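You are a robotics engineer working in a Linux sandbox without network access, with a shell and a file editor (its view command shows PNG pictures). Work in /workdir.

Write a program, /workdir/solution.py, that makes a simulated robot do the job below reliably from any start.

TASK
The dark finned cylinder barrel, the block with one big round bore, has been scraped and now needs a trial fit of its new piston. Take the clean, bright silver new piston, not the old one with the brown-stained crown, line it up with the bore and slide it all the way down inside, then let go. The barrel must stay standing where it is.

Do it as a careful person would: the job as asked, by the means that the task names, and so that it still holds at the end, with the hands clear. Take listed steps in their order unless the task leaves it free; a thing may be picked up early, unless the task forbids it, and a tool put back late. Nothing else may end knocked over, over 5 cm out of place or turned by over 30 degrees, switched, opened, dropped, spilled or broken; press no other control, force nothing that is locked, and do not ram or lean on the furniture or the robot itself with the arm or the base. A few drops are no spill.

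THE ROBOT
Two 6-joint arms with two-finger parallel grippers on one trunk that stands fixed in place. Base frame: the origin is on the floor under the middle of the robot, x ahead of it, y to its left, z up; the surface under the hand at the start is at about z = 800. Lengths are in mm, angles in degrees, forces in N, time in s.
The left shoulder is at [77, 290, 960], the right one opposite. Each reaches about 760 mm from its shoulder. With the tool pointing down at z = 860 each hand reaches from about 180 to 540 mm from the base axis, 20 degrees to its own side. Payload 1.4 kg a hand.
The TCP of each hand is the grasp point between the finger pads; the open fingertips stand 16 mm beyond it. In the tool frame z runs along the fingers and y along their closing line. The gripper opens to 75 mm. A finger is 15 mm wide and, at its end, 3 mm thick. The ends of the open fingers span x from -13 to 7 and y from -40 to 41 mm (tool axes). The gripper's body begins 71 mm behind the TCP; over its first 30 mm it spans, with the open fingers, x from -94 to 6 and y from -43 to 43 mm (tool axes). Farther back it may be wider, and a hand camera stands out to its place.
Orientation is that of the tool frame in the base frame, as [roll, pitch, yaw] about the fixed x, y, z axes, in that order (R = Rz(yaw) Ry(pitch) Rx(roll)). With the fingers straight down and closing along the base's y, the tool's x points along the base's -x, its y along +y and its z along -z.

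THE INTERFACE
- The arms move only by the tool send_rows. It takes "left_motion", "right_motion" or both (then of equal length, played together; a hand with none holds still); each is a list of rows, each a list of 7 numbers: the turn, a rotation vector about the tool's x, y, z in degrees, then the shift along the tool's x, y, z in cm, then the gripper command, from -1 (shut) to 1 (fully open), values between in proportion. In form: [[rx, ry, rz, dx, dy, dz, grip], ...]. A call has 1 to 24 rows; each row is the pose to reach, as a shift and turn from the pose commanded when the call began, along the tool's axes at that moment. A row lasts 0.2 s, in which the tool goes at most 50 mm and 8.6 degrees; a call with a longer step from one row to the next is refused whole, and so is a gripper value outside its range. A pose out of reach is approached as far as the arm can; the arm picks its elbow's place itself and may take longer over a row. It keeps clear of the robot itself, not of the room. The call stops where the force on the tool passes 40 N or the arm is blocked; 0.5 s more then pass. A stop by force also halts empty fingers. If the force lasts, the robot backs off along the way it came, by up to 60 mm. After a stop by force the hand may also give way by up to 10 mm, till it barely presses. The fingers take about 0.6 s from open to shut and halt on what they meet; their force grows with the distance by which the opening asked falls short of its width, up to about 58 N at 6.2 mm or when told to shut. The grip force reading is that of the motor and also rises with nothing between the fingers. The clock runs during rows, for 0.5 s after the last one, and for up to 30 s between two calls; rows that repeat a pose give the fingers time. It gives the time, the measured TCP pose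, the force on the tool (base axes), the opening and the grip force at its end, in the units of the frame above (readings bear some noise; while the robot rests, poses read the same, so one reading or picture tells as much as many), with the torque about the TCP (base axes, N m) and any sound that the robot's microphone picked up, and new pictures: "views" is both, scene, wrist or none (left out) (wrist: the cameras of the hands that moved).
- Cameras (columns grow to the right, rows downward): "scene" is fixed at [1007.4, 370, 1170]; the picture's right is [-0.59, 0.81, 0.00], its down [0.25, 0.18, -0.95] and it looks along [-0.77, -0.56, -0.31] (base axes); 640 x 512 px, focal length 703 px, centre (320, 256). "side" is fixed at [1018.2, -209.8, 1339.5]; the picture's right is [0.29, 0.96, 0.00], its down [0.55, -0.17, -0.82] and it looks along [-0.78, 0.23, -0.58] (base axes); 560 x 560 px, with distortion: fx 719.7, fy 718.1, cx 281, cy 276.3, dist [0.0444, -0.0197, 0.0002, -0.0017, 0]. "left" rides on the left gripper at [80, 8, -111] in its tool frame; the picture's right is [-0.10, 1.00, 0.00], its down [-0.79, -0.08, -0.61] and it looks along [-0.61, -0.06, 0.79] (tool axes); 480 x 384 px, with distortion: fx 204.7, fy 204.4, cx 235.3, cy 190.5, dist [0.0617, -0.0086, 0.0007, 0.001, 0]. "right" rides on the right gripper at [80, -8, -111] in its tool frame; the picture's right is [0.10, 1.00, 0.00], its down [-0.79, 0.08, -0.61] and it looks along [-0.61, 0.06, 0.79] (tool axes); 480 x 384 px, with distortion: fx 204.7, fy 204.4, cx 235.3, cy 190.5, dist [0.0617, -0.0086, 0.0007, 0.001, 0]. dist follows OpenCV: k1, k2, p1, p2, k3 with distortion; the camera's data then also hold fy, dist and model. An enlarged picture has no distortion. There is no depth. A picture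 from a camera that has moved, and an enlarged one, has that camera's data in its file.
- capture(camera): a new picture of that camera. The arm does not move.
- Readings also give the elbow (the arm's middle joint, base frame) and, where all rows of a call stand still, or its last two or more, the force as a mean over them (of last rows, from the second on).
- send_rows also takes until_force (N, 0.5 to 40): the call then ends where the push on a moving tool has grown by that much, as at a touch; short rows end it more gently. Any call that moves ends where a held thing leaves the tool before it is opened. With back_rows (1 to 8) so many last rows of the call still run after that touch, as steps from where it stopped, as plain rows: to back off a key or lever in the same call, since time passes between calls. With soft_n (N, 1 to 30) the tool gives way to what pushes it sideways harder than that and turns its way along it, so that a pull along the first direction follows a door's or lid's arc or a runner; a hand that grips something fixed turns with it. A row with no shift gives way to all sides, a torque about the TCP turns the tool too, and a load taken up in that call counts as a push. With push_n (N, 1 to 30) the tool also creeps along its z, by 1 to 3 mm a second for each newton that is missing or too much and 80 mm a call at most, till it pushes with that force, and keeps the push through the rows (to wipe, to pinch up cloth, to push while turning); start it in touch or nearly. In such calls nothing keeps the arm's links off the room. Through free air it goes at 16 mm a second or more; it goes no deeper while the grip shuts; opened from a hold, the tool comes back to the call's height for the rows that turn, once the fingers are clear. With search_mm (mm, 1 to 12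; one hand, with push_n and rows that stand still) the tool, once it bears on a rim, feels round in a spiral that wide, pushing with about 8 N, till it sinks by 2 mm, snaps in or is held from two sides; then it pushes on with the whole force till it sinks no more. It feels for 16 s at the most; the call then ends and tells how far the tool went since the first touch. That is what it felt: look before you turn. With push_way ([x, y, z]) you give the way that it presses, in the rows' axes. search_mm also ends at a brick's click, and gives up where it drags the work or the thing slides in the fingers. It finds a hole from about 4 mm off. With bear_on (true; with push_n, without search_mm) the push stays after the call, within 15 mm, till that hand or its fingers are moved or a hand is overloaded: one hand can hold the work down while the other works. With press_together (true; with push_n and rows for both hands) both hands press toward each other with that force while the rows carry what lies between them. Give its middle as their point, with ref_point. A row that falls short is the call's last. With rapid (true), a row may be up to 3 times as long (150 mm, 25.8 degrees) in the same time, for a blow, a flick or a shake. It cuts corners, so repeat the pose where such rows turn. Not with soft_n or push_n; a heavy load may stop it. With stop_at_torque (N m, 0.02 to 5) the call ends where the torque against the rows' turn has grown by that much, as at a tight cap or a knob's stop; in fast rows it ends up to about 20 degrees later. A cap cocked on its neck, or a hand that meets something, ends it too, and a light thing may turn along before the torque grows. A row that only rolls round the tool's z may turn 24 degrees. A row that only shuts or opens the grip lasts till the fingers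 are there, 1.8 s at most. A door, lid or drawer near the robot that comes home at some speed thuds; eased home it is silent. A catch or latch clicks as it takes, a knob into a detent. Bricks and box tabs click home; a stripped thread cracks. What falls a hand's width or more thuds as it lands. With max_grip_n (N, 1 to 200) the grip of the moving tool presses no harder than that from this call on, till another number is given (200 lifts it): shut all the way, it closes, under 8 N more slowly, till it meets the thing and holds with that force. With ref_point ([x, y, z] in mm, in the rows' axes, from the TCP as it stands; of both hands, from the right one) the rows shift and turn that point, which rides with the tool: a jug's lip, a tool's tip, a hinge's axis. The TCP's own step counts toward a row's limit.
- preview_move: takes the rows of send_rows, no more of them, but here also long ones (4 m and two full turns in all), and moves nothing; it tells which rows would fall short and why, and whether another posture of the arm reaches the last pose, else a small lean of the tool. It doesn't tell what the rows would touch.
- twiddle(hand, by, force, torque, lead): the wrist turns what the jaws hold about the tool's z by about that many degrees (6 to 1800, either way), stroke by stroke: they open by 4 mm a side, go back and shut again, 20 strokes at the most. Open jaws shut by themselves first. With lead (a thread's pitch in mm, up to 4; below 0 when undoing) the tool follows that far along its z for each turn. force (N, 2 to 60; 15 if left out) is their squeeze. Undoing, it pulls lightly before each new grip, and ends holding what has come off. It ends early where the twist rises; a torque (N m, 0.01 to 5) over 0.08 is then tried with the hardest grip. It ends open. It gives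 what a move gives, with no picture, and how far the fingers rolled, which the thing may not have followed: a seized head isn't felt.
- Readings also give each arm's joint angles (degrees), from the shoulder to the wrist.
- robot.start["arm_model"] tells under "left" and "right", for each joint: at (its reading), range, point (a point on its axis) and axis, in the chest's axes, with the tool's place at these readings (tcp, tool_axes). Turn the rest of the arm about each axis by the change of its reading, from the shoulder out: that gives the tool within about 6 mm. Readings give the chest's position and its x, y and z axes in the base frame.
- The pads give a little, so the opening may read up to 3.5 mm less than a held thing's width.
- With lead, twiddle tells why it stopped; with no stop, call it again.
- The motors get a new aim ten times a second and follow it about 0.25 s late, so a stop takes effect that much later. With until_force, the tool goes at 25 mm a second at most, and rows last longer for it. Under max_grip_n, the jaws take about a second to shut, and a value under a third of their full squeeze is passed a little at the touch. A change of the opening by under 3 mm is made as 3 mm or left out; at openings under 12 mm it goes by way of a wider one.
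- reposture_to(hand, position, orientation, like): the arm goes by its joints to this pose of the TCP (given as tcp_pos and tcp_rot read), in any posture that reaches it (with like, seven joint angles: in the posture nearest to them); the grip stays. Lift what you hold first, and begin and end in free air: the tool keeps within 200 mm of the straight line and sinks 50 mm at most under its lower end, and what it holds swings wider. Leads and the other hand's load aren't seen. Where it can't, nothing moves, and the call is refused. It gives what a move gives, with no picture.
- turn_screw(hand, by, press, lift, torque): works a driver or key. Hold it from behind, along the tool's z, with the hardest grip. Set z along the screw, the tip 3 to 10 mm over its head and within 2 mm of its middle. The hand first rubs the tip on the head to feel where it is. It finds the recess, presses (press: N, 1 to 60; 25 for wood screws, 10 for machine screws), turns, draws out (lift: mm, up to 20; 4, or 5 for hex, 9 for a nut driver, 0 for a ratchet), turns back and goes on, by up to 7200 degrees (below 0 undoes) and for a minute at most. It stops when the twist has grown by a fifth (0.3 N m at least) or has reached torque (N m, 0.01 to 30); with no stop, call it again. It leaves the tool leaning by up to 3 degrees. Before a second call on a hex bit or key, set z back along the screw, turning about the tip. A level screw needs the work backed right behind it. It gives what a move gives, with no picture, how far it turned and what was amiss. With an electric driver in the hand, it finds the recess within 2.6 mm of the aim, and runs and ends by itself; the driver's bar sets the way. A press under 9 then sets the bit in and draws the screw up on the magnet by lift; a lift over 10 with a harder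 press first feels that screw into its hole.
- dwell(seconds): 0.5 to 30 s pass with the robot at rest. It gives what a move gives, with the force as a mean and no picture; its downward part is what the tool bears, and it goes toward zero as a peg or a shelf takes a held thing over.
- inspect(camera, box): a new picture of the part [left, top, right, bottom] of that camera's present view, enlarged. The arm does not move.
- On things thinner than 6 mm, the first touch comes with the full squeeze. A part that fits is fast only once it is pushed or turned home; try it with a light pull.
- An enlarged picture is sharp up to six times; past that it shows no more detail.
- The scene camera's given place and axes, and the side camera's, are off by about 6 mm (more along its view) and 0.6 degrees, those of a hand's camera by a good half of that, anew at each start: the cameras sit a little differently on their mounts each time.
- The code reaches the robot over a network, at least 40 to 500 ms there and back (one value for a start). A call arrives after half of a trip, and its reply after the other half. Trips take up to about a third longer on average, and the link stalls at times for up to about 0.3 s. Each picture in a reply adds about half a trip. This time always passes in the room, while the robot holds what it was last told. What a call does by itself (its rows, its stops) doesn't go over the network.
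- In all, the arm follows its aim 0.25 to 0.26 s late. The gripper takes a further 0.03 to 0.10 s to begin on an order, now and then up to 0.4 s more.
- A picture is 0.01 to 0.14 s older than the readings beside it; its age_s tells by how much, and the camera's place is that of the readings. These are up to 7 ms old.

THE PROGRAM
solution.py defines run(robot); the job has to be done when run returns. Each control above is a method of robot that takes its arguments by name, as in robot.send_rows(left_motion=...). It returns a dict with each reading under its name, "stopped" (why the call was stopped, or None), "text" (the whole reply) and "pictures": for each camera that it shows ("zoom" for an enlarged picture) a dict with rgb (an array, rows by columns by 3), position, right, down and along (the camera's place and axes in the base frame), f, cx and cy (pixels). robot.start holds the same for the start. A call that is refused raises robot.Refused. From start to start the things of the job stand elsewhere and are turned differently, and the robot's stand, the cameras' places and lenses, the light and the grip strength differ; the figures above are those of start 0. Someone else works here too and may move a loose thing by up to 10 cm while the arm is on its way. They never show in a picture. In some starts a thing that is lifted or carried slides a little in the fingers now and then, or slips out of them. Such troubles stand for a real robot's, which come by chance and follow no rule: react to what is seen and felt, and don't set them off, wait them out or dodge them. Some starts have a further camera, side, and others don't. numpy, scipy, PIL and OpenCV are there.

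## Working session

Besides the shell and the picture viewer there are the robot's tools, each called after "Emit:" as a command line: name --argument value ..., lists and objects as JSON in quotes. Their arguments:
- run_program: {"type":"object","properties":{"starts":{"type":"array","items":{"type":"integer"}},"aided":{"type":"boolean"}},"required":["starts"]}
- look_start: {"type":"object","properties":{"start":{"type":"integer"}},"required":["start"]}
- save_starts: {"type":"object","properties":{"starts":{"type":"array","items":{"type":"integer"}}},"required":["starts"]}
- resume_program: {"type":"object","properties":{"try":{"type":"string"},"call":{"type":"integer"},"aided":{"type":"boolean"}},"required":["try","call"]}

Start 0 reads:
t: 0.0
left_tcp_pos: [313.0, 120.6, 996.1]
left_tcp_rot: [179.7, 0.6, -180.0]
left_contact_force: [-1.0, -0.7, 0.0]
left_wrist_torque: [0.0, -0.03, -0.05]
left_opening: 75.0
left_finger_force: 0.0
left_joint angles: [31.4, 16.4, 0.0, 82.0, 81.3, 90.6, 31.4]
left_elbow: [141.0, 250.9, 1212.8]
right_tcp_pos: [297.3, -144.8, 996.0]
right_tcp_rot: [180.0, -0.8, -179.4]
right_contact_force: [0.7, 0.1, -0.1]
right_wrist_torque: [0.0, -0.01, 0.02]
right_opening: 75.0
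right_finger_force: 0.0
right_joint angles: [28.8, 11.6, 0.0, 88.3, 80.8, 89.6, 28.1]
right_elbow: [124.0, -265.2, 1218.9]
chest position: [-0.1, -0.1, 959.9]
chest axes: [[1.0, -0.0002, 0.0], [0.0002, 1.0, 0.0], [0.0, 0.0, 1.0]]
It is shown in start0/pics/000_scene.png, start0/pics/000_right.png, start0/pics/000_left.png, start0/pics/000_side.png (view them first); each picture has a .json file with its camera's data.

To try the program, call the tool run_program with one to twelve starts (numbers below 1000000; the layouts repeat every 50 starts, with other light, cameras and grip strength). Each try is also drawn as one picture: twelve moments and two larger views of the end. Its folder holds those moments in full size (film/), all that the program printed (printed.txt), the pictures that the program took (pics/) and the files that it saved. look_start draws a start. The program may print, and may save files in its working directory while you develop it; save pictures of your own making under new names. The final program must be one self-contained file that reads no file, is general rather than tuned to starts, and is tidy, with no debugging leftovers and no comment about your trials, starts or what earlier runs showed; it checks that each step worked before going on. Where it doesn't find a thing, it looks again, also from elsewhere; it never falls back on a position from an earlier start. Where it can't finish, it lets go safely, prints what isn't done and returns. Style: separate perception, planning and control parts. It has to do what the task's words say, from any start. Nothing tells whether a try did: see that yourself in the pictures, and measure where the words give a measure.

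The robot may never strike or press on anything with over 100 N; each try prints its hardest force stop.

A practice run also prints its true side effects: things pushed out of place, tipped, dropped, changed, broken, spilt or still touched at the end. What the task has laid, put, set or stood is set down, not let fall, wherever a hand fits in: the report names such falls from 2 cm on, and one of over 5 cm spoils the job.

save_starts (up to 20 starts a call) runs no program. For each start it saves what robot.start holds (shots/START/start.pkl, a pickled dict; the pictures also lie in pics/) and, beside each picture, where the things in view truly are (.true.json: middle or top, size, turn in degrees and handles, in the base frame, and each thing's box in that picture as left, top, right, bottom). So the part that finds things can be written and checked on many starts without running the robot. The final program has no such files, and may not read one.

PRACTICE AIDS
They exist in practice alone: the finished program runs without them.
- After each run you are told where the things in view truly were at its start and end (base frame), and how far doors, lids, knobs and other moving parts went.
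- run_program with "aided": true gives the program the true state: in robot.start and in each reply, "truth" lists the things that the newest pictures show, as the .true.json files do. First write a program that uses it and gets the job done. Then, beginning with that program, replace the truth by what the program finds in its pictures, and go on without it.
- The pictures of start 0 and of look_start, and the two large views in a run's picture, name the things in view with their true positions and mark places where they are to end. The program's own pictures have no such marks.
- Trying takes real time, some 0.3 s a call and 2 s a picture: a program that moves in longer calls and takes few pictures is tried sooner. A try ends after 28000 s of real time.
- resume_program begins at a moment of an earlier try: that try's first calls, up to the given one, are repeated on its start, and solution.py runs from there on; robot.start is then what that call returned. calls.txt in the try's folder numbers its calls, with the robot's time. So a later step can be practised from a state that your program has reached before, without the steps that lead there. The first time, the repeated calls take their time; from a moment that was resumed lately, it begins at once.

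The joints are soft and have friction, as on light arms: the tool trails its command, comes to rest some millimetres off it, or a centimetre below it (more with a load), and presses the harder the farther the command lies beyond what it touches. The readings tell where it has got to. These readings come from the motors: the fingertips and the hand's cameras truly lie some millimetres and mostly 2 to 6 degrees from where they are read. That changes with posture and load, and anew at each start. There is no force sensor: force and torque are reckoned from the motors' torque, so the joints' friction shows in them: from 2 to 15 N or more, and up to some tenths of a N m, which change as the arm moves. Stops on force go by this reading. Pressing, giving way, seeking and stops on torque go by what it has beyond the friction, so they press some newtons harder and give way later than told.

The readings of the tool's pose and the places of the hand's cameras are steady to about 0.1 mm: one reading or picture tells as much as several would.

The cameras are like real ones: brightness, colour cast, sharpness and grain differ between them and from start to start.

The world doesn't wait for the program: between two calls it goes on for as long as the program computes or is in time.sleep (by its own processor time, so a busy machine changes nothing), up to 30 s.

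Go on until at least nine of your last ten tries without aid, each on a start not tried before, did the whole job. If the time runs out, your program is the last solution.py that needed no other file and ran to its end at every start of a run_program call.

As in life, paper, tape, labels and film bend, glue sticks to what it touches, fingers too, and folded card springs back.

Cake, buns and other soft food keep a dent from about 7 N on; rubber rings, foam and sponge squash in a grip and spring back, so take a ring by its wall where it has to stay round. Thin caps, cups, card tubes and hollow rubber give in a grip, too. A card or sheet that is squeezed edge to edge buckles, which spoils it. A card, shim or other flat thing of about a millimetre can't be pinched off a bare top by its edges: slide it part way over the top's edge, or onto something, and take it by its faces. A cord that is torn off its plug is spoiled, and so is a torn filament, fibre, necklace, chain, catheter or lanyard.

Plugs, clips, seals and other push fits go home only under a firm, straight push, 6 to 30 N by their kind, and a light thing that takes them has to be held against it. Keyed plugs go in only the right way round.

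```bash
cd /workdir; ls -laR . | head -50; for f in start0/pics/*.json; do echo $f; cat $f; echo; done; nproc; free -g; python3 -c "import numpy, scipy, cv2, sys; print(numpy.__version__, scipy.__version__, cv2.__version__, sys.version)"
```

```text
.:
total 16
drwxr-xr-x  4 agent agent 4096 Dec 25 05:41 .
drwxr-xr-x 22 root  root  4096 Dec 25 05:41 ..
drwxr-xr-x  2 agent agent 4096 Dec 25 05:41 pics
drwxr-xr-x  3 agent agent 4096 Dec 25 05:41 start0

./pics:
total 8
drwxr-xr-x 2 agent agent 4096 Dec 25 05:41 .
drwxr-xr-x 4 agent agent 4096 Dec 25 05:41 ..

./start0:
total 12
drwxr-xr-x 3 agent agent 4096 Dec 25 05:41 .
drwxr-xr-x 4 agent agent 4096 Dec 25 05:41 ..
drwxr-xr-x 2 agent agent 4096 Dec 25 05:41 pics

./start0/pics:
total 1332
drwxr-xr-x 2 agent agent   4096 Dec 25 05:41 .
drwxr-xr-x 3 agent agent   4096 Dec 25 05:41 ..
-rw-r--r-- 1 agent agent    274 Jan  1  1970 000_left.json
-rw-r--r-- 1 agent agent 276630 Jan  1  1970 000_left.png
-rw-r--r-- 1 agent agent    273 Jan  1  1970 000_right.json
-rw-r--r-- 1 agent agent 228741 Jan  1  1970 000_right.png
-rw-r--r-- 1 agent agent    196 Jan  1  1970 000_scene.json
-rw-r--r-- 1 agent agent 417171 Jan  1  1970 000_scene.png
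-rw-r--r-- 1 agent agent    274 Jan  1  1970 000_side.json
-rw-r--r-- 1 agent agent 410615 Jan  1  1970 000_side.png
start0/pics/000_left.json
{"position": [231.4, 127.9, 1106.3], "right": [0.0991, 0.9951, 0.0072], "down": [0.7817, -0.0822, 0.6183], "along": [0.6159, -0.0557, -0.7859], "f": 204.7, "cx": 235.3, "cy": 190.5, "fy": 204.4, "dist": [0.0617, -0.0086, 0.0007, 0.001, 0], "model": "radial", "age_s": 0.037}
start0/pics/000_right.json
{"position": [219.2, -153.7, 1109.0], "right": [-0.107, 0.9942, 0.0014], "down": [0.7957, 0.0848, 0.5997], "along": [0.5962, 0.0653, -0.8002], "f": 204.7, "cx": 235.3, "cy": 190.5, "fy": 204.4, "dist": [0.0617, -0.0086, 0.0007, 0.001, 0], "model": "radial", "age_s": 0.032}
start0/pics/000_scene.json
{"position": [1007.4, 370.0, 1170.0], "right": [-0.5919, 0.806, 0.0], "down": [0.2499, 0.1835, -0.9507], "along": [-0.7663, -0.5627, -0.3101], "f": 703.4, "cx": 320.0, "cy": 256.0, "age_s": 0.086}
start0/pics/000_side.json
{"position": [1018.2, -209.8, 1339.5], "right": [0.2853, 0.9584, 0.0], "down": [0.5542, -0.165, -0.8159], "along": [-0.782, 0.2328, -0.5782], "f": 719.7, "cx": 281.0, "cy": 276.3, "fy": 718.1, "dist": [0.0444, -0.0197, 0.0002, -0.0017, 0], "model": "radial", "age_s": 0.069}
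2
               total        used        free      shared  buff/cache   available
Mem:               3           0           3           0           0           3
Swap:              0           0           0
2.3.5 1.16.1 4.12.0 3.13.15 (main, Aug  5 2026, 12:25:43) [GCC 15.3.0]
```

View /workdir/start0/pics/000_scene.png

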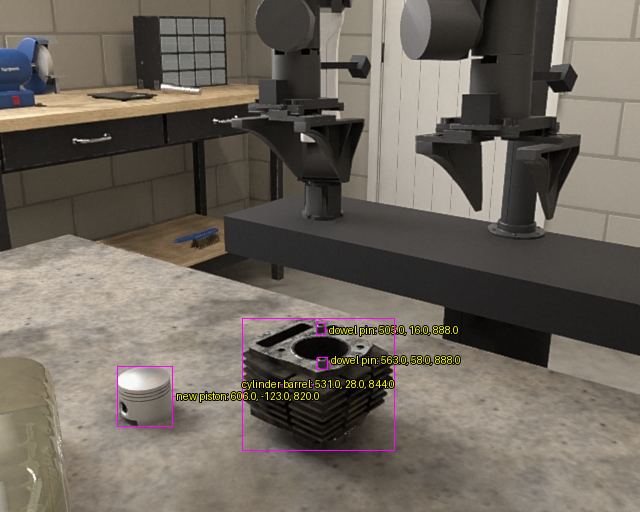

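View /workdir/start0/pics/000_right.png

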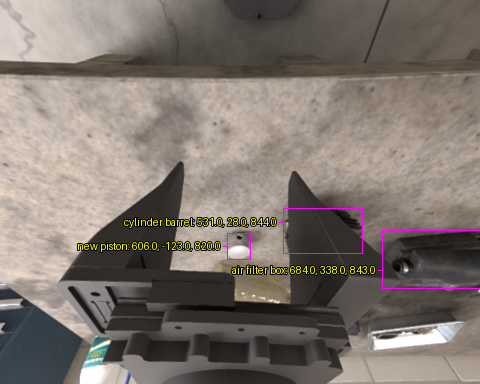

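View /workdir/start0/pics/000_left.png

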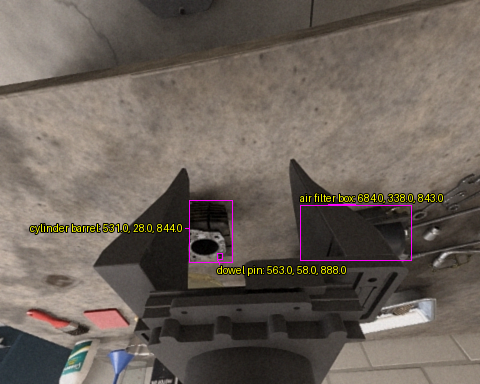

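View /workdir/start0/pics/000_side.png

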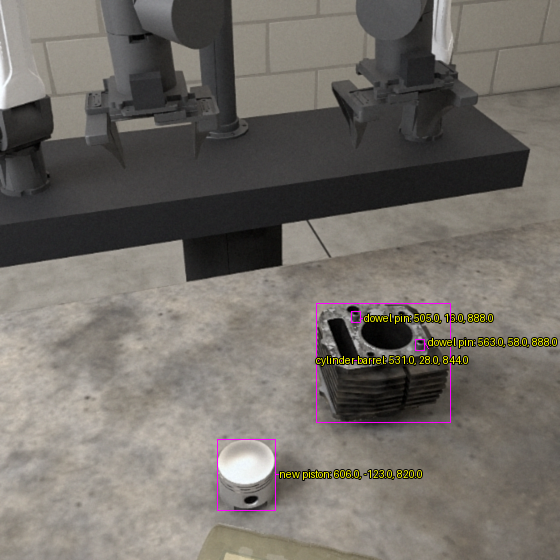

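Emit:
save_starts --starts '[0,1,2,3,4,5,6,7,8,9,10,11,12,13,14,15,16,17,18,19]'

```text
shots/0: start.pkl, pics/000_scene.true.json, pics/000_right.true.json, pics/000_left.true.json, pics/000_side.true.json
shots/1: start.pkl, pics/000_scene.true.json, pics/000_right.true.json, pics/000_left.true.json, pics/000_side.true.json
shots/2: start.pkl, pics/000_scene.true.json, pics/000_right.true.json, pics/000_left.true.json, pics/000_side.true.json
shots/3: start.pkl, pics/000_scene.true.json, pics/000_right.true.json, pics/000_left.true.json, pics/000_side.true.json
shots/4: start.pkl, pics/000_scene.true.json, pics/000_right.true.json, pics/000_left.true.json, pics/000_side.true.json
shots/5: start.pkl, pics/000_scene.true.json, pics/000_right.true.json, pics/000_left.true.json, pics/000_side.true.json
shots/6: start.pkl, pics/000_scene.true.json, pics/000_right.true.json, pics/000_left.true.json, pics/000_side.true.json
shots/7: start.pkl, pics/000_scene.true.json, pics/000_right.true.json, pics/000_left.true.json, pics/000_side.true.json
shots/8: start.pkl, pics/000_scene.true.json, pics/000_right.true.json, pics/000_left.true.json, pics/000_side.true.json
shots/9: start.pkl, pics/000_scene.true.json, pics/000_right.true.json, pics/000_left.true.json, pics/000_side.true.json
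shots/10: start.pkl, pics/000_scene.true.json, pics/000_right.true.json, pics/000_left.true.json, pics/000_side.true.json
shots/11: start.pkl, pics/000_scene.true.json, pics/000_right.true.json, pics/000_left.true.json, pics/000_side.true.json
shots/12: start.pkl, pics/000_scene.true.json, pics/000_right.true.json, pics/000_left.true.json, pics/000_side.true.json
shots/13: start.pkl, pics/000_scene.true.json, pics/000_right.true.json, pics/000_left.true.json, pics/000_side.true.json
shots/14: start.pkl, pics/000_scene.true.json, pics/000_right.true.json, pics/000_left.true.json, pics/000_side.true.json
shots/15: start.pkl, pics/000_scene.true.json, pics/000_right.true.json, pics/000_left.true.json, pics/000_side.true.json
shots/16: start.pkl, pics/000_scene.true.json, pics/000_right.true.json, pics/000_left.true.json, pics/000_side.true.json
shots/17: start.pkl, pics/000_scene.true.json, pics/000_right.true.json, pics/000_left.true.json, pics/000_side.true.json
shots/18: start.pkl, pics/000_scene.true.json, pics/000_right.true.json, pics/000_left.true.json, pics/000_side.true.json
shots/19: start.pkl, pics/000_scene.true.json, pics/000_right.true.json, pics/000_left.true.json, pics/000_side.true.json
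```

```bash
cd /workdir; ls shots/0 shots/0/pics; cat shots/0/pics/000_scene.true.json; echo; python3 -c "
import pickle, pprint
s=pickle.load(open('shots/0/start.pkl','rb'))
for k,v in s.items():
    if k=='pictures':
        for c,p in v.items(): print(c,{a:(b.shape if hasattr(b,'shape') and b.size>10 else b) for a,b in p.items()})
    else: print(k, ':', v)
"
```

```text
shots/0:
pics
start.pkl

shots/0/pics:
000_left.json
000_left.png
000_left.true.json
000_right.json
000_right.png
000_right.true.json
000_scene.json
000_scene.png
000_scene.true.json
000_side.json
000_side.png
000_side.true.json
{"time_s": 0.0, "things": [{"name": "new piston", "centre": [606.0, -123.0, 820.0], "size": [49.0, 49.0, 40.0], "yaw": 175.0, "tilt": 0, "foot_top_z": [800.0, 839.0], "box": [117, 366, 172, 426]}, {"name": "dowel pin", "centre": [505.0, 16.0, 888.0], "size": [8.0, 8.0, 14.0], "yaw": 174.0, "tilt": 0, "foot_top_z": [881.0, 895.0], "box": [316, 323, 325, 334]}, {"name": "cylinder barrel", "centre": [531.0, 28.0, 844.0], "size": [108.0, 111.0, 88.0], "yaw": 174.0, "tilt": 0, "foot_top_z": [800.0, 888.0], "box": [242, 318, 394, 450]}, {"name": "dowel pin", "centre": [563.0, 58.0, 888.0], "size": [8.0, 8.0, 14.0], "yaw": 174.0, "tilt": 0, "foot_top_z": [881.0, 895.0], "box": [317, 357, 327, 369]}, {"name": "air filter box", "centre": [684.0, 338.0, 843.0], "size": [208.0, 177.0, 86.0], "yaw": -90.0, "tilt": 0, "foot_top_z": [800.0, 886.0]}]}
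stopped : None
text : t: 0.0
left_tcp_pos: [313.0, 120.6, 996.1]
left_tcp_rot: [179.7, 0.6, -180.0]
left_contact_force: [-1.0, -0.7, 0.0]
left_wrist_torque: [0.0, -0.03, -0.05]
left_opening: 75.0
left_finger_force: 0.0
left_joint angles: [31.4, 16.4, 0.0, 82.0, 81.3, 90.6, 31.4]
left_elbow: [141.0, 250.9, 1212.8]
right_tcp_pos: [297.3, -144.8, 996.0]
right_tcp_rot: [180.0, -0.8, -179.4]
right_contact_force: [0.7, 0.1, -0.1]
right_wrist_torque: [0.0, -0.01, 0.02]
right_opening: 75.0
right_finger_force: 0.0
right_joint angles: [28.8, 11.6, 0.0, 88.3, 80.8, 89.6, 28.1]
right_elbow: [124.0, -265.2, 1218.9]
chest position: [-0.1, -0.1, 959.9]
chest axes: [[1.0, -0.0002, 0.0], [0.0002, 1.0, 0.0], [0.0, 0.0, 1.0]]
t : 0.0
left_tcp_pos : [313.0, 120.6, 996.1]
left_tcp_rot : [179.7, 0.6, -180.0]
left_contact_force : [-1.0, -0.7, 0.0]
left_wrist_torque : [0.0, -0.03, -0.05]
left_opening : 75.0
left_finger_force : 0.0
left_joint angles : [31.4, 16.4, 0.0, 82.0, 81.3, 90.6, 31.4]
left_elbow : [141.0, 250.9, 1212.8]
right_tcp_pos : [297.3, -144.8, 996.0]
right_tcp_rot : [180.0, -0.8, -179.4]
right_contact_force : [0.7, 0.1, -0.1]
right_wrist_torque : [0.0, -0.01, 0.02]
right_opening : 75.0
right_finger_force : 0.0
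right_joint angles : [28.8, 11.6, 0.0, 88.3, 80.8, 89.6, 28.1]
right_elbow : [124.0, -265.2, 1218.9]
chest position : [-0.1, -0.1, 959.9]
chest axes : [[1.0, -0.0002, 0.0], [0.0002, 1.0, 0.0], [0.0, 0.0, 1.0]]
scene {'position': array([1007.4,  370. , 1170. ]), 'right': array([-0.5919,  0.806 ,  0.    ]), 'down': array([ 0.2499,  0.1835, -0.9507]), 'along': array([-0.7663, -0.5627, -0.3101]), 'f': 703.4, 'cx': 320.0, 'cy': 256.0, 'age_s': 0.086, 'rgb': (512, 640, 3)}
right {'position': array([ 219.2, -153.7, 1109. ]), 'right': array([-0.107 ,  0.9942,  0.0014]), 'down': array([0.7957, 0.0848, 0.5997]), 'along': array([ 0.5962,  0.0653, -0.8002]), 'f': 204.7, 'cx': 235.3, 'cy': 190.5, 'fy': 204.4, 'dist': array([ 0.0617, -0.0086,  0.0007,  0.001 ,  0.    ]), 'model': 'radial', 'age_s': 0.032, 'rgb': (384, 480, 3)}
left {'position': array([ 231.4,  127.9, 1106.3]), 'right': array([0.0991, 0.9951, 0.0072]), 'down': array([ 0.7817, -0.0822,  0.6183]), 'along': array([ 0.6159, -0.0557, -0.7859]), 'f': 204.7, 'cx': 235.3, 'cy': 190.5, 'fy': 204.4, 'dist': array([ 0.0617, -0.0086,  0.0007,  0.001 ,  0.    ]), 'model': 'radial', 'age_s': 0.037, 'rgb': (384, 480, 3)}
side {'position': array([1018.2, -209.8, 1339.5]), 'right': array([0.2853, 0.9584, 0.    ]), 'down': array([ 0.5542, -0.165 , -0.8159]), 'along': array([-0.782 ,  0.2328, -0.5782]), 'f': 719.7, 'cx': 281.0, 'cy': 276.3, 'fy': 718.1, 'dist': array([ 0.0444, -0.0197,  0.0002, -0.0017,  0.    ]), 'model': 'radial', 'age_s': 0.069, 'rgb': (560, 560, 3)}
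arm_model : {'left': {'at': [31.42, 16.37, 0.0, 82.03, 81.31, 90.58, 31.42], 'range': [[-148.0, 173.0], [-88.0, 118.0], [0.0, 0.0], [2.0, 175.0], [-88.0, 88.0], [2.0, 178.0], [-118.0, 118.0]], 'point': [[60.0, 300.0, -40.9], [77.1, 289.6, 0.0], [77.1, 289.6, 0.0], [140.5, 250.8, 253.3], [354.9, 119.8, 276.9], [388.9, 99.1, 203.1], [355.5, 119.9, 167.6]], 'axis': [[0.0, 0.0, -1.0], [0.5214, 0.8533, 0.0], [0.0, 0.0, 0.0], [0.5214, 0.8533, 0.0], [0.5214, 0.8533, 0.0], [0.8533, -0.5213, 0.0051], [-0.0096, -0.006, 0.9999]], 'slides': [False, False, False, False, False, False, False], 'tcp': [312.8, 120.7, 36.1], 'tool_axes': [[-1.0, 0.0001, -0.0096], [0.0, 1.0, 0.006], [0.0096, 0.006, -0.9999]]}, 'right': {'at': [28.78, 11.6, 0.0, 88.33, 80.83, 89.62, 28.14], 'range': [[-148.0, 173.0], [-88.0, 118.0], [0.0, 0.0], [2.0, 175.0], [-88.0, 88.0], [2.0, 178.0], [-118.0, 118.0]], 'point': [[60.0, -300.0, -40.9], [77.5, -290.4, 0.0], [77.5, -290.4, 0.0], [124.0, -264.8, 258.6], [344.6, -143.6, 275.5], [378.4, -125.1, 201.0], [343.3, -144.2, 166.2]], 'axis': [[0.0, 0.0, 1.0], [-0.4814, 0.8765, 0.0], [0.0, 0.0, 0.0], [-0.4814, 0.8765, 0.0], [-0.4814, 0.8765, 0.0], [-0.8764, -0.4814, 0.0132], [-0.0148, -0.0005, -0.9999]], 'slides': [False, False, False, False, False, False, False], 'tcp': [297.3, -144.7, 35.9], 'tool_axes': [[-0.9998, -0.011, 0.0148], [-0.011, 0.9999, -0.0003], [-0.0148, -0.0005, -0.9999]]}}
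```

```bash
cd /workdir; python3 -c "
import json,glob,pickle
for i in range(20):
    d={}
    for f in sorted(glob.glob(f'shots/{i}/pics/*.true.json')):
        j=json.load(open(f))
        t=j if isinstance(j,list) else j.get('things',j)
        for o in t:
            d.setdefault(json.dumps({k:v for k,v in o.items() if k!='box'}),[]).append(f.split('_')[-1].split('.')[0])
    s=pickle.load(open(f'shots/{i}/start.pkl','rb'))
    print(i, s['left_tcp_pos'], s['right_tcp_pos'], s['pictures']['scene']['position'], s['pictures']['side']['position'])
    for k,v in d.items(): print('   ',k,v)
"
```

```text
0 [313.0, 120.6, 996.1] [297.3, -144.8, 996.0] [1007.4  370.  1170. ] [1018.2 -209.8 1339.5]
    {"name": "new piston", "centre": [606.0, -123.0, 820.0], "size": [49.0, 49.0, 40.0], "yaw": 175.0, "tilt": 0, "foot_top_z": [800.0, 839.0]} ['left', 'right', 'scene', 'side']
    {"name": "dowel pin", "centre": [505.0, 16.0, 888.0], "size": [8.0, 8.0, 14.0], "yaw": 174.0, "tilt": 0, "foot_top_z": [881.0, 895.0]} ['left', 'right', 'scene', 'side']
    {"name": "cylinder barrel", "centre": [531.0, 28.0, 844.0], "size": [108.0, 111.0, 88.0], "yaw": 174.0, "tilt": 0, "foot_top_z": [800.0, 888.0]} ['left', 'right', 'scene', 'side']
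    {"name": "dowel pin", "centre": [563.0, 58.0, 888.0], "size": [8.0, 8.0, 14.0], "yaw": 174.0, "tilt": 0, "foot_top_z": [881.0, 895.0]} ['left', 'right', 'scene', 'side']
    {"name": "air filter box", "centre": [684.0, 338.0, 843.0], "size": [208.0, 177.0, 86.0], "yaw": -90.0, "tilt": 0, "foot_top_z": [800.0, 886.0]} ['left', 'right', 'scene', 'side']
1 [329.0, 219.3, 996.0] [278.4, -440.0, 993.8] [1279.2  653.8 1288. ] [   8.3 -672.7 1890.4]
    {"name": "new piston", "centre": [494.0, -30.0, 820.0], "size": [49.0, 49.0, 40.0], "yaw": -72.0, "tilt": 0, "foot_top_z": [800.0, 839.0]} ['left', 'right', 'scene', 'side']
    {"name": "cylinder bore", "top": [626.0, 151.0, 800.0], "size": [50.0, 50.0], "yaw": -119.0} ['left', 'right', 'scene', 'side']
    {"name": "dowel pin", "centre": [616.0, 117.0, 888.0], "size": [8.0, 8.0, 14.0], "yaw": -149.0, "tilt": 0, "foot_top_z": [881.0, 895.0]} ['left', 'right', 'scene', 'side']
    {"name": "dowel pin", "centre": [636.0, 185.0, 888.0], "size": [8.0, 8.0, 14.0], "yaw": -148.0, "tilt": 0, "foot_top_z": [881.0, 895.0]} ['left', 'right', 'scene', 'side']
    {"name": "cylinder barrel", "centre": [629.0, 142.0, 844.0], "size": [108.0, 111.0, 88.0], "yaw": -149.0, "tilt": 0, "foot_top_z": [800.0, 888.0]} ['left', 'right', 'scene', 'side']
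    {"name": "air filter box", "centre": [734.0, 338.0, 843.0], "size": [208.0, 177.0, 86.0], "yaw": -90.0, "tilt": 0, "foot_top_z": [800.0, 886.0]} ['left', 'right', 'scene', 'side']
2 [308.8, 243.3, 1017.8] [265.3, -66.2, 995.8] [1039.4  -40.5 1087.2] [ 739.9  635.4 1780.2]
    {"name": "new piston", "centre": [427.0, 57.0, 820.0], "size": [49.0, 49.0, 40.0], "yaw": -120.0, "tilt": 0, "foot_top_z": [800.0, 839.0]} ['left', 'right', 'scene', 'side']
    {"name": "dowel pin", "centre": [494.0, 156.0, 888.0], "size": [8.0, 8.0, 14.0], "yaw": -157.0, "tilt": 0, "foot_top_z": [881.0, 895.0]} ['left', 'right', 'scene', 'side']
    {"name": "dowel pin", "centre": [524.0, 220.0, 888.0], "size": [8.0, 8.0, 14.0], "yaw": -157.0, "tilt": 0, "foot_top_z": [881.0, 895.0]} ['left', 'right', 'scene', 'side']
    {"name": "cylinder barrel", "centre": [511.0, 178.0, 844.0], "size": [108.0, 111.0, 88.0], "yaw": -157.0, "tilt": 0, "foot_top_z": [800.0, 888.0]} ['left', 'right', 'scene', 'side']
    {"name": "air filter box", "centre": [684.0, 388.0, 843.0], "size": [208.0, 177.0, 86.0], "yaw": -90.0, "tilt": 0, "foot_top_z": [800.0, 886.0]} ['left', 'right', 'scene', 'side']
3 [292.2, 165.1, 995.9] [257.5, -92.8, 995.4] [  64.5 -546.4 1124.7] [ 906.6 -116.8 1356.9]
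    {"name": "new piston", "centre": [467.0, -11.0, 820.0], "size": [49.0, 49.0, 40.0], "yaw": 73.0, "tilt": 0, "foot_top_z": [800.0, 839.0]} ['left', 'right', 'scene', 'side']
    {"name": "cylinder bore", "top": [494.0, 133.0, 800.0], "size": [50.0, 50.0], "yaw": 77.0} ['left', 'right', 'scene', 'side']
    {"name": "dowel pin", "centre": [495.0, 169.0, 888.0], "size": [8.0, 8.0, 14.0], "yaw": 47.0, "tilt": 0, "foot_top_z": [881.0, 895.0]} ['left', 'right', 'scene', 'side']
    {"name": "dowel pin", "centre": [493.0, 97.0, 888.0], "size": [8.0, 8.0, 14.0], "yaw": 47.0, "tilt": 0, "foot_top_z": [881.0, 895.0]} ['left', 'right', 'scene', 'side']
    {"name": "cylinder barrel", "centre": [488.0, 141.0, 844.0], "size": [108.0, 111.0, 88.0], "yaw": 47.0, "tilt": 0, "foot_top_z": [800.0, 888.0]} ['left', 'right', 'scene', 'side']
4 [313.0, 114.4, 996.7] [241.3, -486.9, 993.2] [ 514.9 -953.  1224.3] [1056.1 -441.9 1453.5]
    {"name": "new piston", "centre": [640.0, -231.0, 820.0], "size": [49.0, 49.0, 40.0], "yaw": 12.0, "tilt": 0, "foot_top_z": [800.0, 839.0]} ['left', 'right', 'scene', 'side']
    {"name": "cylinder bore", "top": [648.0, 72.0, 800.0], "size": [50.0, 50.0], "yaw": 90.0} ['left', 'right', 'scene', 'side']
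    {"name": "dowel pin", "centre": [641.0, 107.0, 888.0], "size": [8.0, 8.0, 14.0], "yaw": 60.0, "tilt": 0, "foot_top_z": [881.0, 895.0]} ['left', 'right', 'scene', 'side']
    {"name": "cylinder barrel", "centre": [641.0, 78.0, 844.0], "size": [108.0, 111.0, 88.0], "yaw": 60.0, "tilt": 0, "foot_top_z": [800.0, 888.0]} ['left', 'right', 'scene', 'side']
    {"name": "dowel pin", "centre": [655.0, 37.0, 888.0], "size": [8.0, 8.0, 14.0], "yaw": 60.0, "tilt": 0, "foot_top_z": [881.0, 895.0]} ['left', 'right', 'scene', 'side']
5 [307.0, 128.0, 996.0] [303.4, -137.1, 995.6] [  336.6 -1037.1  1180.4] [ 977.6 -363.8 1377.1]
    {"name": "new piston", "centre": [716.0, -42.0, 820.0], "size": [49.0, 49.0, 40.0], "yaw": -90.0, "tilt": 0, "foot_top_z": [800.0, 839.0]} ['left', 'right', 'scene', 'side']
    {"name": "cylinder bore", "top": [528.0, 100.0, 800.0], "size": [50.0, 50.0], "yaw": 92.0} ['left', 'right', 'scene', 'side']
    {"name": "dowel pin", "centre": [519.0, 135.0, 888.0], "size": [8.0, 8.0, 14.0], "yaw": 62.0, "tilt": 0, "foot_top_z": [881.0, 895.0]} ['left', 'right', 'scene', 'side']
    {"name": "dowel pin", "centre": [537.0, 65.0, 888.0], "size": [8.0, 8.0, 14.0], "yaw": 62.0, "tilt": 0, "foot_top_z": [881.0, 895.0]} ['left', 'right', 'scene', 'side']
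    {"name": "cylinder barrel", "centre": [520.0, 106.0, 844.0], "size": [108.0, 111.0, 88.0], "yaw": 62.0, "tilt": 0, "foot_top_z": [800.0, 888.0]} ['left', 'right', 'scene', 'side']
6 [311.0, 120.0, 996.7] [239.0, -488.8, 994.0] [ 984.7 -995.5 1323.1] [ 945.2    8.2 1365.2]
    {"name": "new piston", "centre": [414.0, -158.0, 820.0], "size": [49.0, 49.0, 40.0], "yaw": 162.0, "tilt": 0, "foot_top_z": [800.0, 839.0]} ['left', 'right', 'scene', 'side']
    {"name": "cylinder bore", "top": [454.0, 41.0, 800.0], "size": [50.0, 50.0], "yaw": -12.0} ['left', 'right', 'scene', 'side']
    {"name": "dowel pin", "centre": [418.0, 41.0, 888.0], "size": [8.0, 8.0, 14.0], "yaw": -42.0, "tilt": 0, "foot_top_z": [881.0, 895.0]} ['left', 'right', 'scene', 'side']
    {"name": "cylinder barrel", "centre": [462.0, 47.0, 844.0], "size": [108.0, 111.0, 88.0], "yaw": -42.0, "tilt": 0, "foot_top_z": [800.0, 888.0]} ['left', 'right', 'scene', 'side']
    {"name": "dowel pin", "centre": [490.0, 41.0, 888.0], "size": [8.0, 8.0, 14.0], "yaw": -42.0, "tilt": 0, "foot_top_z": [881.0, 895.0]} ['left', 'right', 'scene', 'side']
    {"name": "air filter box", "centre": [684.0, 288.0, 843.0], "size": [208.0, 177.0, 86.0], "yaw": -90.0, "tilt": 0, "foot_top_z": [800.0, 886.0]} ['left', 'right', 'scene', 'side']
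7 [297.1, 149.4, 995.8] [312.7, -119.2, 996.3] [ 878.8 -444.9 1104.7] [ 805.   550.9 1773.1]
    {"name": "new piston", "centre": [436.0, -34.0, 820.0], "size": [49.0, 49.0, 40.0], "yaw": -130.0, "tilt": 0, "foot_top_z": [800.0, 839.0]} ['left', 'right', 'scene', 'side']
    {"name": "cylinder bore", "top": [520.0, 140.0, 800.0], "size": [50.0, 50.0], "yaw": -27.0} ['left', 'right', 'scene', 'side']
    {"name": "dowel pin", "centre": [485.0, 149.0, 888.0], "size": [8.0, 8.0, 14.0], "yaw": -57.0, "tilt": 0, "foot_top_z": [881.0, 895.0]} ['left', 'right', 'scene', 'side']
    {"name": "cylinder barrel", "centre": [529.0, 144.0, 844.0], "size": [108.0, 111.0, 88.0], "yaw": -57.0, "tilt": 0, "foot_top_z": [800.0, 888.0]} ['left', 'right', 'scene', 'side']
    {"name": "dowel pin", "centre": [555.0, 131.0, 888.0], "size": [8.0, 8.0, 14.0], "yaw": -57.0, "tilt": 0, "foot_top_z": [881.0, 895.0]} ['left', 'right', 'scene', 'side']
8 [262.1, 74.0, 1021.4] [284.6, -173.6, 995.7] [ 650.9 -657.9 1164.7] [  51.8 -800.7 1546.5]
    {"name": "new piston", "centre": [586.0, -103.0, 820.0], "size": [49.0, 49.0, 40.0], "yaw": -176.0, "tilt": 0, "foot_top_z": [800.0, 839.0]} ['left', 'right', 'scene', 'side']
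    {"name": "cylinder bore", "top": [564.0, 21.0, 800.0], "size": [50.0, 50.0], "yaw": -66.0} ['left', 'right', 'scene', 'side']
    {"name": "dowel pin", "centre": [543.0, 50.0, 888.0], "size": [8.0, 8.0, 14.0], "yaw": -96.0, "tilt": 0, "foot_top_z": [881.0, 895.0]} ['left', 'right', 'scene', 'side']
    {"name": "cylinder barrel", "centre": [573.0, 18.0, 844.0], "size": [108.0, 111.0, 88.0], "yaw": -96.0, "tilt": 0, "foot_top_z": [800.0, 888.0]} ['left', 'right', 'scene', 'side']
    {"name": "dowel pin", "centre": [585.0, -8.0, 888.0], "size": [8.0, 8.0, 14.0], "yaw": -96.0, "tilt": 0, "foot_top_z": [881.0, 895.0]} ['left', 'right', 'scene', 'side']
9 [314.1, 116.5, 996.1] [254.9, -472.5, 994.1] [1309.9 -887.3 1156.7] [1034.8   78.3 1462.4]
    {"name": "new piston", "centre": [535.0, -186.0, 820.0], "size": [49.0, 49.0, 40.0], "yaw": 133.0, "tilt": 0, "foot_top_z": [800.0, 839.0]} ['left', 'right', 'scene', 'side']
    {"name": "cylinder bore", "top": [560.0, 136.0, 800.0], "size": [50.0, 50.0], "yaw": 108.0} ['left', 'right', 'scene', 'side']
    {"name": "dowel pin", "centre": [542.0, 167.0, 888.0], "size": [8.0, 8.0, 14.0], "yaw": 78.0, "tilt": 0, "foot_top_z": [881.0, 895.0]} ['left', 'right', 'scene', 'side']
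    {"name": "cylinder barrel", "centre": [551.0, 140.0, 844.0], "size": [108.0, 111.0, 88.0], "yaw": 78.0, "tilt": 0, "foot_top_z": [800.0, 888.0]} ['left', 'right', 'scene', 'side']
    {"name": "dowel pin", "centre": [578.0, 105.0, 888.0], "size": [8.0, 8.0, 14.0], "yaw": 78.0, "tilt": 0, "foot_top_z": [881.0, 895.0]} ['left', 'right', 'scene', 'side']
10 [312.9, 114.7, 996.1] [305.6, -131.5, 995.8] [ 108.7 -562.5 1242.2] [ 891.4 -324.1 1426.8]
    {"name": "new piston", "centre": [506.0, -49.0, 820.0], "size": [49.0, 49.0, 40.0], "yaw": 88.0, "tilt": 0, "foot_top_z": [800.0, 839.0]} ['left', 'right', 'scene', 'side']
    {"name": "dowel pin", "centre": [597.0, 4.0, 888.0], "size": [8.0, 8.0, 14.0], "yaw": 7.0, "tilt": 0, "foot_top_z": [881.0, 895.0]} ['left', 'right', 'scene', 'side']
    {"name": "cylinder barrel", "centre": [621.0, 41.0, 844.0], "size": [108.0, 111.0, 88.0], "yaw": 7.0, "tilt": 0, "foot_top_z": [800.0, 888.0]} ['left', 'right', 'scene', 'side']
    {"name": "dowel pin", "centre": [643.0, 58.0, 888.0], "size": [8.0, 8.0, 14.0], "yaw": 7.0, "tilt": 0, "foot_top_z": [881.0, 895.0]} ['left', 'right', 'scene', 'side']
11 [266.2, 64.0, 996.2] [279.9, -182.8, 1027.8] [  -9.8  902.9 1181.5] [ 967.2   78.5 1492.1]
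    {"name": "new piston", "centre": [616.0, -231.0, 820.0], "size": [49.0, 49.0, 40.0], "yaw": -141.0, "tilt": 0, "foot_top_z": [800.0, 839.0]} ['left', 'right', 'scene', 'side']
    {"name": "cylinder bore", "top": [503.0, 92.0, 800.0], "size": [50.0, 50.0], "yaw": -9.0} ['left', 'right', 'scene', 'side']
    {"name": "dowel pin", "centre": [467.0, 90.0, 888.0], "size": [8.0, 8.0, 14.0], "yaw": -39.0, "tilt": 0, "foot_top_z": [881.0, 895.0]} ['left', 'right', 'scene', 'side']
    {"name": "cylinder barrel", "centre": [511.0, 98.0, 844.0], "size": [108.0, 111.0, 88.0], "yaw": -39.0, "tilt": 0, "foot_top_z": [800.0, 888.0]} ['left', 'right', 'scene', 'side']
    {"name": "dowel pin", "centre": [539.0, 94.0, 888.0], "size": [8.0, 8.0, 14.0], "yaw": -39.0, "tilt": 0, "foot_top_z": [881.0, 895.0]} ['left', 'right', 'scene', 'side']
12 [261.5, 79.8, 996.5] [291.2, -163.8, 995.9] [ 118.   551.  1226.8] [1007.    67.3 1378.8]
    {"name": "new piston", "centre": [593.0, -129.0, 820.0], "size": [49.0, 49.0, 40.0], "yaw": -5.0, "tilt": 0, "foot_top_z": [800.0, 839.0]} ['left', 'right', 'scene', 'side']
    {"name": "dowel pin", "centre": [542.0, 99.0, 888.0], "size": [8.0, 8.0, 14.0], "yaw": -41.0, "tilt": 0, "foot_top_z": [881.0, 895.0]} ['left', 'right', 'scene', 'side']
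    {"name": "cylinder barrel", "centre": [586.0, 106.0, 844.0], "size": [108.0, 111.0, 88.0], "yaw": -41.0, "tilt": 0, "foot_top_z": [800.0, 888.0]} ['left', 'right', 'scene', 'side']
    {"name": "dowel pin", "centre": [614.0, 101.0, 888.0], "size": [8.0, 8.0, 14.0], "yaw": -41.0, "tilt": 0, "foot_top_z": [881.0, 895.0]} ['left', 'right', 'scene', 'side']
13 [267.3, 59.2, 996.1] [225.6, -499.8, 994.3] [ 456.8 -923.  1266.1] [1046.  -251.4 1383.9]
    {"name": "new piston", "centre": [475.0, -213.0, 820.0], "size": [49.0, 49.0, 40.0], "yaw": -75.0, "tilt": 0, "foot_top_z": [800.0, 839.0]} ['left', 'right', 'scene', 'side']
    {"name": "cylinder bore", "top": [539.0, 5.0, 800.0], "size": [50.0, 50.0], "yaw": -50.0} ['left', 'right', 'scene', 'side']
    {"name": "dowel pin", "centre": [511.0, 27.0, 888.0], "size": [8.0, 8.0, 14.0], "yaw": -80.0, "tilt": 0, "foot_top_z": [881.0, 895.0]} ['left', 'right', 'scene', 'side']
    {"name": "cylinder barrel", "centre": [549.0, 5.0, 844.0], "size": [108.0, 111.0, 88.0], "yaw": -80.0, "tilt": 0, "foot_top_z": [800.0, 888.0]} ['left', 'right', 'scene', 'side']
    {"name": "dowel pin", "centre": [567.0, -17.0, 888.0], "size": [8.0, 8.0, 14.0], "yaw": -80.0, "tilt": 0, "foot_top_z": [881.0, 895.0]} ['left', 'right', 'scene', 'side']
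14 [307.0, 126.9, 996.5] [307.4, -129.3, 995.7] [ 995.3 -115.3 1221. ] [ 485.6 -542.5 1350. ]
    {"name": "new piston", "centre": [490.0, -33.0, 820.0], "size": [49.0, 49.0, 40.0], "yaw": -122.0, "tilt": 0, "foot_top_z": [800.0, 839.0]} ['left', 'right', 'scene', 'side']
    {"name": "dowel pin", "centre": [464.0, 84.0, 888.0], "size": [8.0, 8.0, 14.0], "yaw": -33.0, "tilt": 0, "foot_top_z": [881.0, 895.0]} ['left', 'right', 'scene', 'side']
    {"name": "cylinder barrel", "centre": [506.0, 97.0, 844.0], "size": [108.0, 111.0, 88.0], "yaw": -33.0, "tilt": 0, "foot_top_z": [800.0, 888.0]} ['left', 'right', 'scene', 'side']
    {"name": "dowel pin", "centre": [534.0, 95.0, 888.0], "size": [8.0, 8.0, 14.0], "yaw": -33.0, "tilt": 0, "foot_top_z": [881.0, 895.0]} ['left', 'right', 'scene', 'side']
15 [309.9, 120.1, 996.2] [269.1, -453.9, 1027.0] [1211.7   36.  1241.8] [ 836.4  603.5 1801.4]
    {"name": "new piston", "centre": [529.0, -110.0, 820.0], "size": [49.0, 49.0, 40.0], "yaw": -112.0, "tilt": 0, "foot_top_z": [800.0, 839.0]} ['left', 'right', 'scene', 'side']
    {"name": "dowel pin", "centre": [575.0, 183.0, 888.0], "size": [8.0, 8.0, 14.0], "yaw": -88.0, "tilt": 0, "foot_top_z": [881.0, 895.0]} ['left', 'right', 'scene', 'side']
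    {"name": "cylinder barrel", "centre": [610.0, 156.0, 844.0], "size": [108.0, 111.0, 88.0], "yaw": -88.0, "tilt": 0, "foot_top_z": [800.0, 888.0]} ['left', 'right', 'scene', 'side']
    {"name": "dowel pin", "centre": [625.0, 132.0, 888.0], "size": [8.0, 8.0, 14.0], "yaw": -88.0, "tilt": 0, "foot_top_z": [881.0, 895.0]} ['left', 'right', 'scene', 'side']
16 [287.2, 167.3, 996.3] [266.8, -453.7, 993.2] [-524.6 1058.8 1263.7] [1093.    19.7 1406. ]
    {"name": "new piston", "centre": [539.0, -99.0, 820.0], "size": [49.0, 49.0, 40.0], "yaw": 73.0, "tilt": 0, "foot_top_z": [800.0, 839.0]} ['left', 'right', 'scene', 'side']
    {"name": "cylinder bore", "top": [557.0, 138.0, 800.0], "size": [50.0, 50.0], "yaw": -134.0} ['left', 'right', 'scene', 'side']
    {"name": "dowel pin", "centre": [538.0, 107.0, 888.0], "size": [8.0, 8.0, 14.0], "yaw": -164.0, "tilt": 0, "foot_top_z": [881.0, 895.0]} ['left', 'right', 'scene', 'side']
    {"name": "cylinder barrel", "centre": [558.0, 128.0, 844.0], "size": [108.0, 111.0, 88.0], "yaw": -164.0, "tilt": 0, "foot_top_z": [800.0, 888.0]} ['left', 'right', 'scene', 'side']
    {"name": "dowel pin", "centre": [576.0, 169.0, 888.0], "size": [8.0, 8.0, 14.0], "yaw": -164.0, "tilt": 0, "foot_top_z": [881.0, 895.0]} ['left', 'right', 'scene', 'side']
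    {"name": "air filter box", "centre": [684.0, 338.0, 843.0], "size": [208.0, 177.0, 86.0], "yaw": -90.0, "tilt": 0, "foot_top_z": [800.0, 886.0]} ['left', 'right', 'scene', 'side']
17 [301.4, 143.9, 995.4] [262.4, -75.7, 995.8] [ 383.2 -652.5 1182.2] [1412.4  204.6 2024.6]
    {"name": "new piston", "centre": [445.0, -14.0, 820.0], "size": [49.0, 49.0, 40.0], "yaw": 16.0, "tilt": 0, "foot_top_z": [800.0, 839.0]} ['left', 'right', 'scene', 'side']
    {"name": "cylinder bore", "top": [589.0, 51.0, 800.0], "size": [50.0, 50.0], "yaw": 41.0} ['left', 'right', 'scene', 'side']
    {"name": "dowel pin", "centre": [568.0, 22.0, 888.0], "size": [8.0, 8.0, 14.0], "yaw": 11.0, "tilt": 0, "foot_top_z": [881.0, 895.0]} ['left', 'right', 'scene', 'side']
    {"name": "dowel pin", "centre": [610.0, 80.0, 888.0], "size": [8.0, 8.0, 14.0], "yaw": 11.0, "tilt": 0, "foot_top_z": [881.0, 895.0]} ['left', 'right', 'scene', 'side']
    {"name": "cylinder barrel", "centre": [589.0, 61.0, 844.0], "size": [108.0, 111.0, 88.0], "yaw": 11.0, "tilt": 0, "foot_top_z": [800.0, 888.0]} ['left', 'right', 'scene', 'side']
18 [297.5, 148.4, 996.1] [301.9, -139.0, 995.3] [ -85.5 -903.3 1178. ] [ 860.6  192.6 1537.3]
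    {"name": "new piston", "centre": [483.0, -91.0, 820.0], "size": [49.0, 49.0, 40.0], "yaw": -143.0, "tilt": 0, "foot_top_z": [800.0, 839.0]} ['left', 'right', 'scene', 'side']
    {"name": "cylinder bore", "top": [626.0, 132.0, 800.0], "size": [50.0, 50.0], "yaw": -98.0} ['left', 'right', 'scene', 'side']
    {"name": "dowel pin", "centre": [623.0, 168.0, 888.0], "size": [8.0, 8.0, 14.0], "yaw": -128.0, "tilt": 0, "foot_top_z": [881.0, 895.0]} ['left', 'right', 'scene', 'side']
    {"name": "dowel pin", "centre": [629.0, 96.0, 888.0], "size": [8.0, 8.0, 14.0], "yaw": -128.0, "tilt": 0, "foot_top_z": [881.0, 895.0]} ['left', 'right', 'scene', 'side']
    {"name": "cylinder barrel", "centre": [632.0, 124.0, 844.0], "size": [108.0, 111.0, 88.0], "yaw": -128.0, "tilt": 0, "foot_top_z": [800.0, 888.0]} ['left', 'right', 'scene', 'side']
19 [294.5, 159.6, 995.7] [265.2, -456.6, 993.7] [1356.1 -725.8 1423.6] [1118.    75.4 1384.7]
    {"name": "new piston", "centre": [621.0, -102.0, 820.0], "size": [49.0, 49.0, 40.0], "yaw": 7.0, "tilt": 0, "foot_top_z": [800.0, 839.0]} ['left', 'right', 'scene', 'side']
    {"name": "dowel pin", "centre": [579.0, 98.0, 888.0], "size": [8.0, 8.0, 14.0], "yaw": -162.0, "tilt": 0, "foot_top_z": [881.0, 895.0]} ['left', 'right', 'scene', 'side']
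    {"name": "cylinder barrel", "centre": [598.0, 119.0, 844.0], "size": [108.0, 111.0, 88.0], "yaw": -162.0, "tilt": 0, "foot_top_z": [800.0, 888.0]} ['left', 'right', 'scene', 'side']
    {"name": "dowel pin", "centre": [615.0, 160.0, 888.0], "size": [8.0, 8.0, 14.0], "yaw": -162.0, "tilt": 0, "foot_top_z": [881.0, 895.0]} ['left', 'right', 'scene', 'side']
```

Emit:
save_starts --starts '[20,21,22,23,24,25,26,27,28,29,30,31,32,33,34,35,36,37,38,39]'

```text
shots/20: start.pkl, pics/000_scene.true.json, pics/000_right.true.json, pics/000_left.true.json, pics/000_side.true.json
shots/21: start.pkl, pics/000_scene.true.json, pics/000_right.true.json, pics/000_left.true.json, pics/000_side.true.json
shots/22: start.pkl, pics/000_scene.true.json, pics/000_right.true.json, pics/000_left.true.json, pics/000_side.true.json
shots/23: start.pkl, pics/000_scene.true.json, pics/000_right.true.json, pics/000_left.true.json, pics/000_side.true.json
shots/24: start.pkl, pics/000_scene.true.json, pics/000_right.true.json, pics/000_left.true.json, pics/000_side.true.json
shots/25: start.pkl, pics/000_scene.true.json, pics/000_right.true.json, pics/000_left.true.json, pics/000_side.true.json
shots/26: start.pkl, pics/000_scene.true.json, pics/000_right.true.json, pics/000_left.true.json, pics/000_side.true.json
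shots/27: start.pkl, pics/000_scene.true.json, pics/000_right.true.json, pics/000_left.true.json, pics/000_side.true.json
shots/28: start.pkl, pics/000_scene.true.json, pics/000_right.true.json, pics/000_left.true.json, pics/000_side.true.json
shots/29: start.pkl, pics/000_scene.true.json, pics/000_right.true.json, pics/000_left.true.json, pics/000_side.true.json
shots/30: start.pkl, pics/000_scene.true.json, pics/000_right.true.json, pics/000_left.true.json, pics/000_side.true.json
shots/31: start.pkl, pics/000_scene.true.json, pics/000_right.true.json, pics/000_left.true.json, pics/000_side.true.json
shots/32: start.pkl, pics/000_scene.true.json, pics/000_right.true.json, pics/000_left.true.json, pics/000_side.true.json
shots/33: start.pkl, pics/000_scene.true.json, pics/000_right.true.json, pics/000_left.true.json, pics/000_side.true.json
shots/34: start.pkl, pics/000_scene.true.json, pics/000_right.true.json, pics/000_left.true.json, pics/000_side.true.json
shots/35: start.pkl, pics/000_scene.true.json, pics/000_right.true.json, pics/000_left.true.json, pics/000_side.true.json
shots/36: start.pkl, pics/000_scene.true.json, pics/000_right.true.json, pics/000_left.true.json, pics/000_side.true.json
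shots/37: start.pkl, pics/000_scene.true.json, pics/000_right.true.json, pics/000_left.true.json, pics/000_side.true.json
shots/38: start.pkl, pics/000_scene.true.json, pics/000_right.true.json, pics/000_left.true.json, pics/000_side.true.json
shots/39: start.pkl, pics/000_scene.true.json, pics/000_right.true.json, pics/000_left.true.json, pics/000_side.true.json
```

```bash
cd /workdir; mkdir -p dev; cat > dev/sheet.py <<'E'
import pickle,sys,cv2,numpy as np
def load(i): return pickle.load(open(f'/workdir/shots/{i}/start.pkl','rb'))
def sheet(ims,cols,w,h,path):
    rows=(len(ims)+cols-1)//cols
    S=np.zeros((rows*h,cols*w,3),np.uint8)
    for k,im in enumerate(ims):
        s=min(w/im.shape[1],h/im.shape[0])
        im=cv2.resize(im,(int(im.shape[1]*s),int(im.shape[0]*s)),interpolation=cv2.INTER_AREA if s<1 else cv2.INTER_CUBIC)
        S[k//cols*h:k//cols*h+im.shape[0],k%cols*w:k%cols*w+im.shape[1]]=im
    cv2.imwrite(path,S[...,::-1])
if __name__=='__main__':
    cam=sys.argv[1]; ids=list(map(int,sys.argv[2:]))
    ims=[]
    for i in ids:
        p=load(i)['pictures']
        if cam in p:
            im=p[cam]['rgb'].copy(); cv2.putText(im,str(i),(5,30),0,1,(255,255,0),2); ims.append(im)
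    sheet(ims,4,480,384,'/workdir/dev/s.png')
E
python3 dev/sheet.py scene 1 2 3 4 5 6 7 8 9 10 11 12 13 14 15 16
```

```text
(no output)
```

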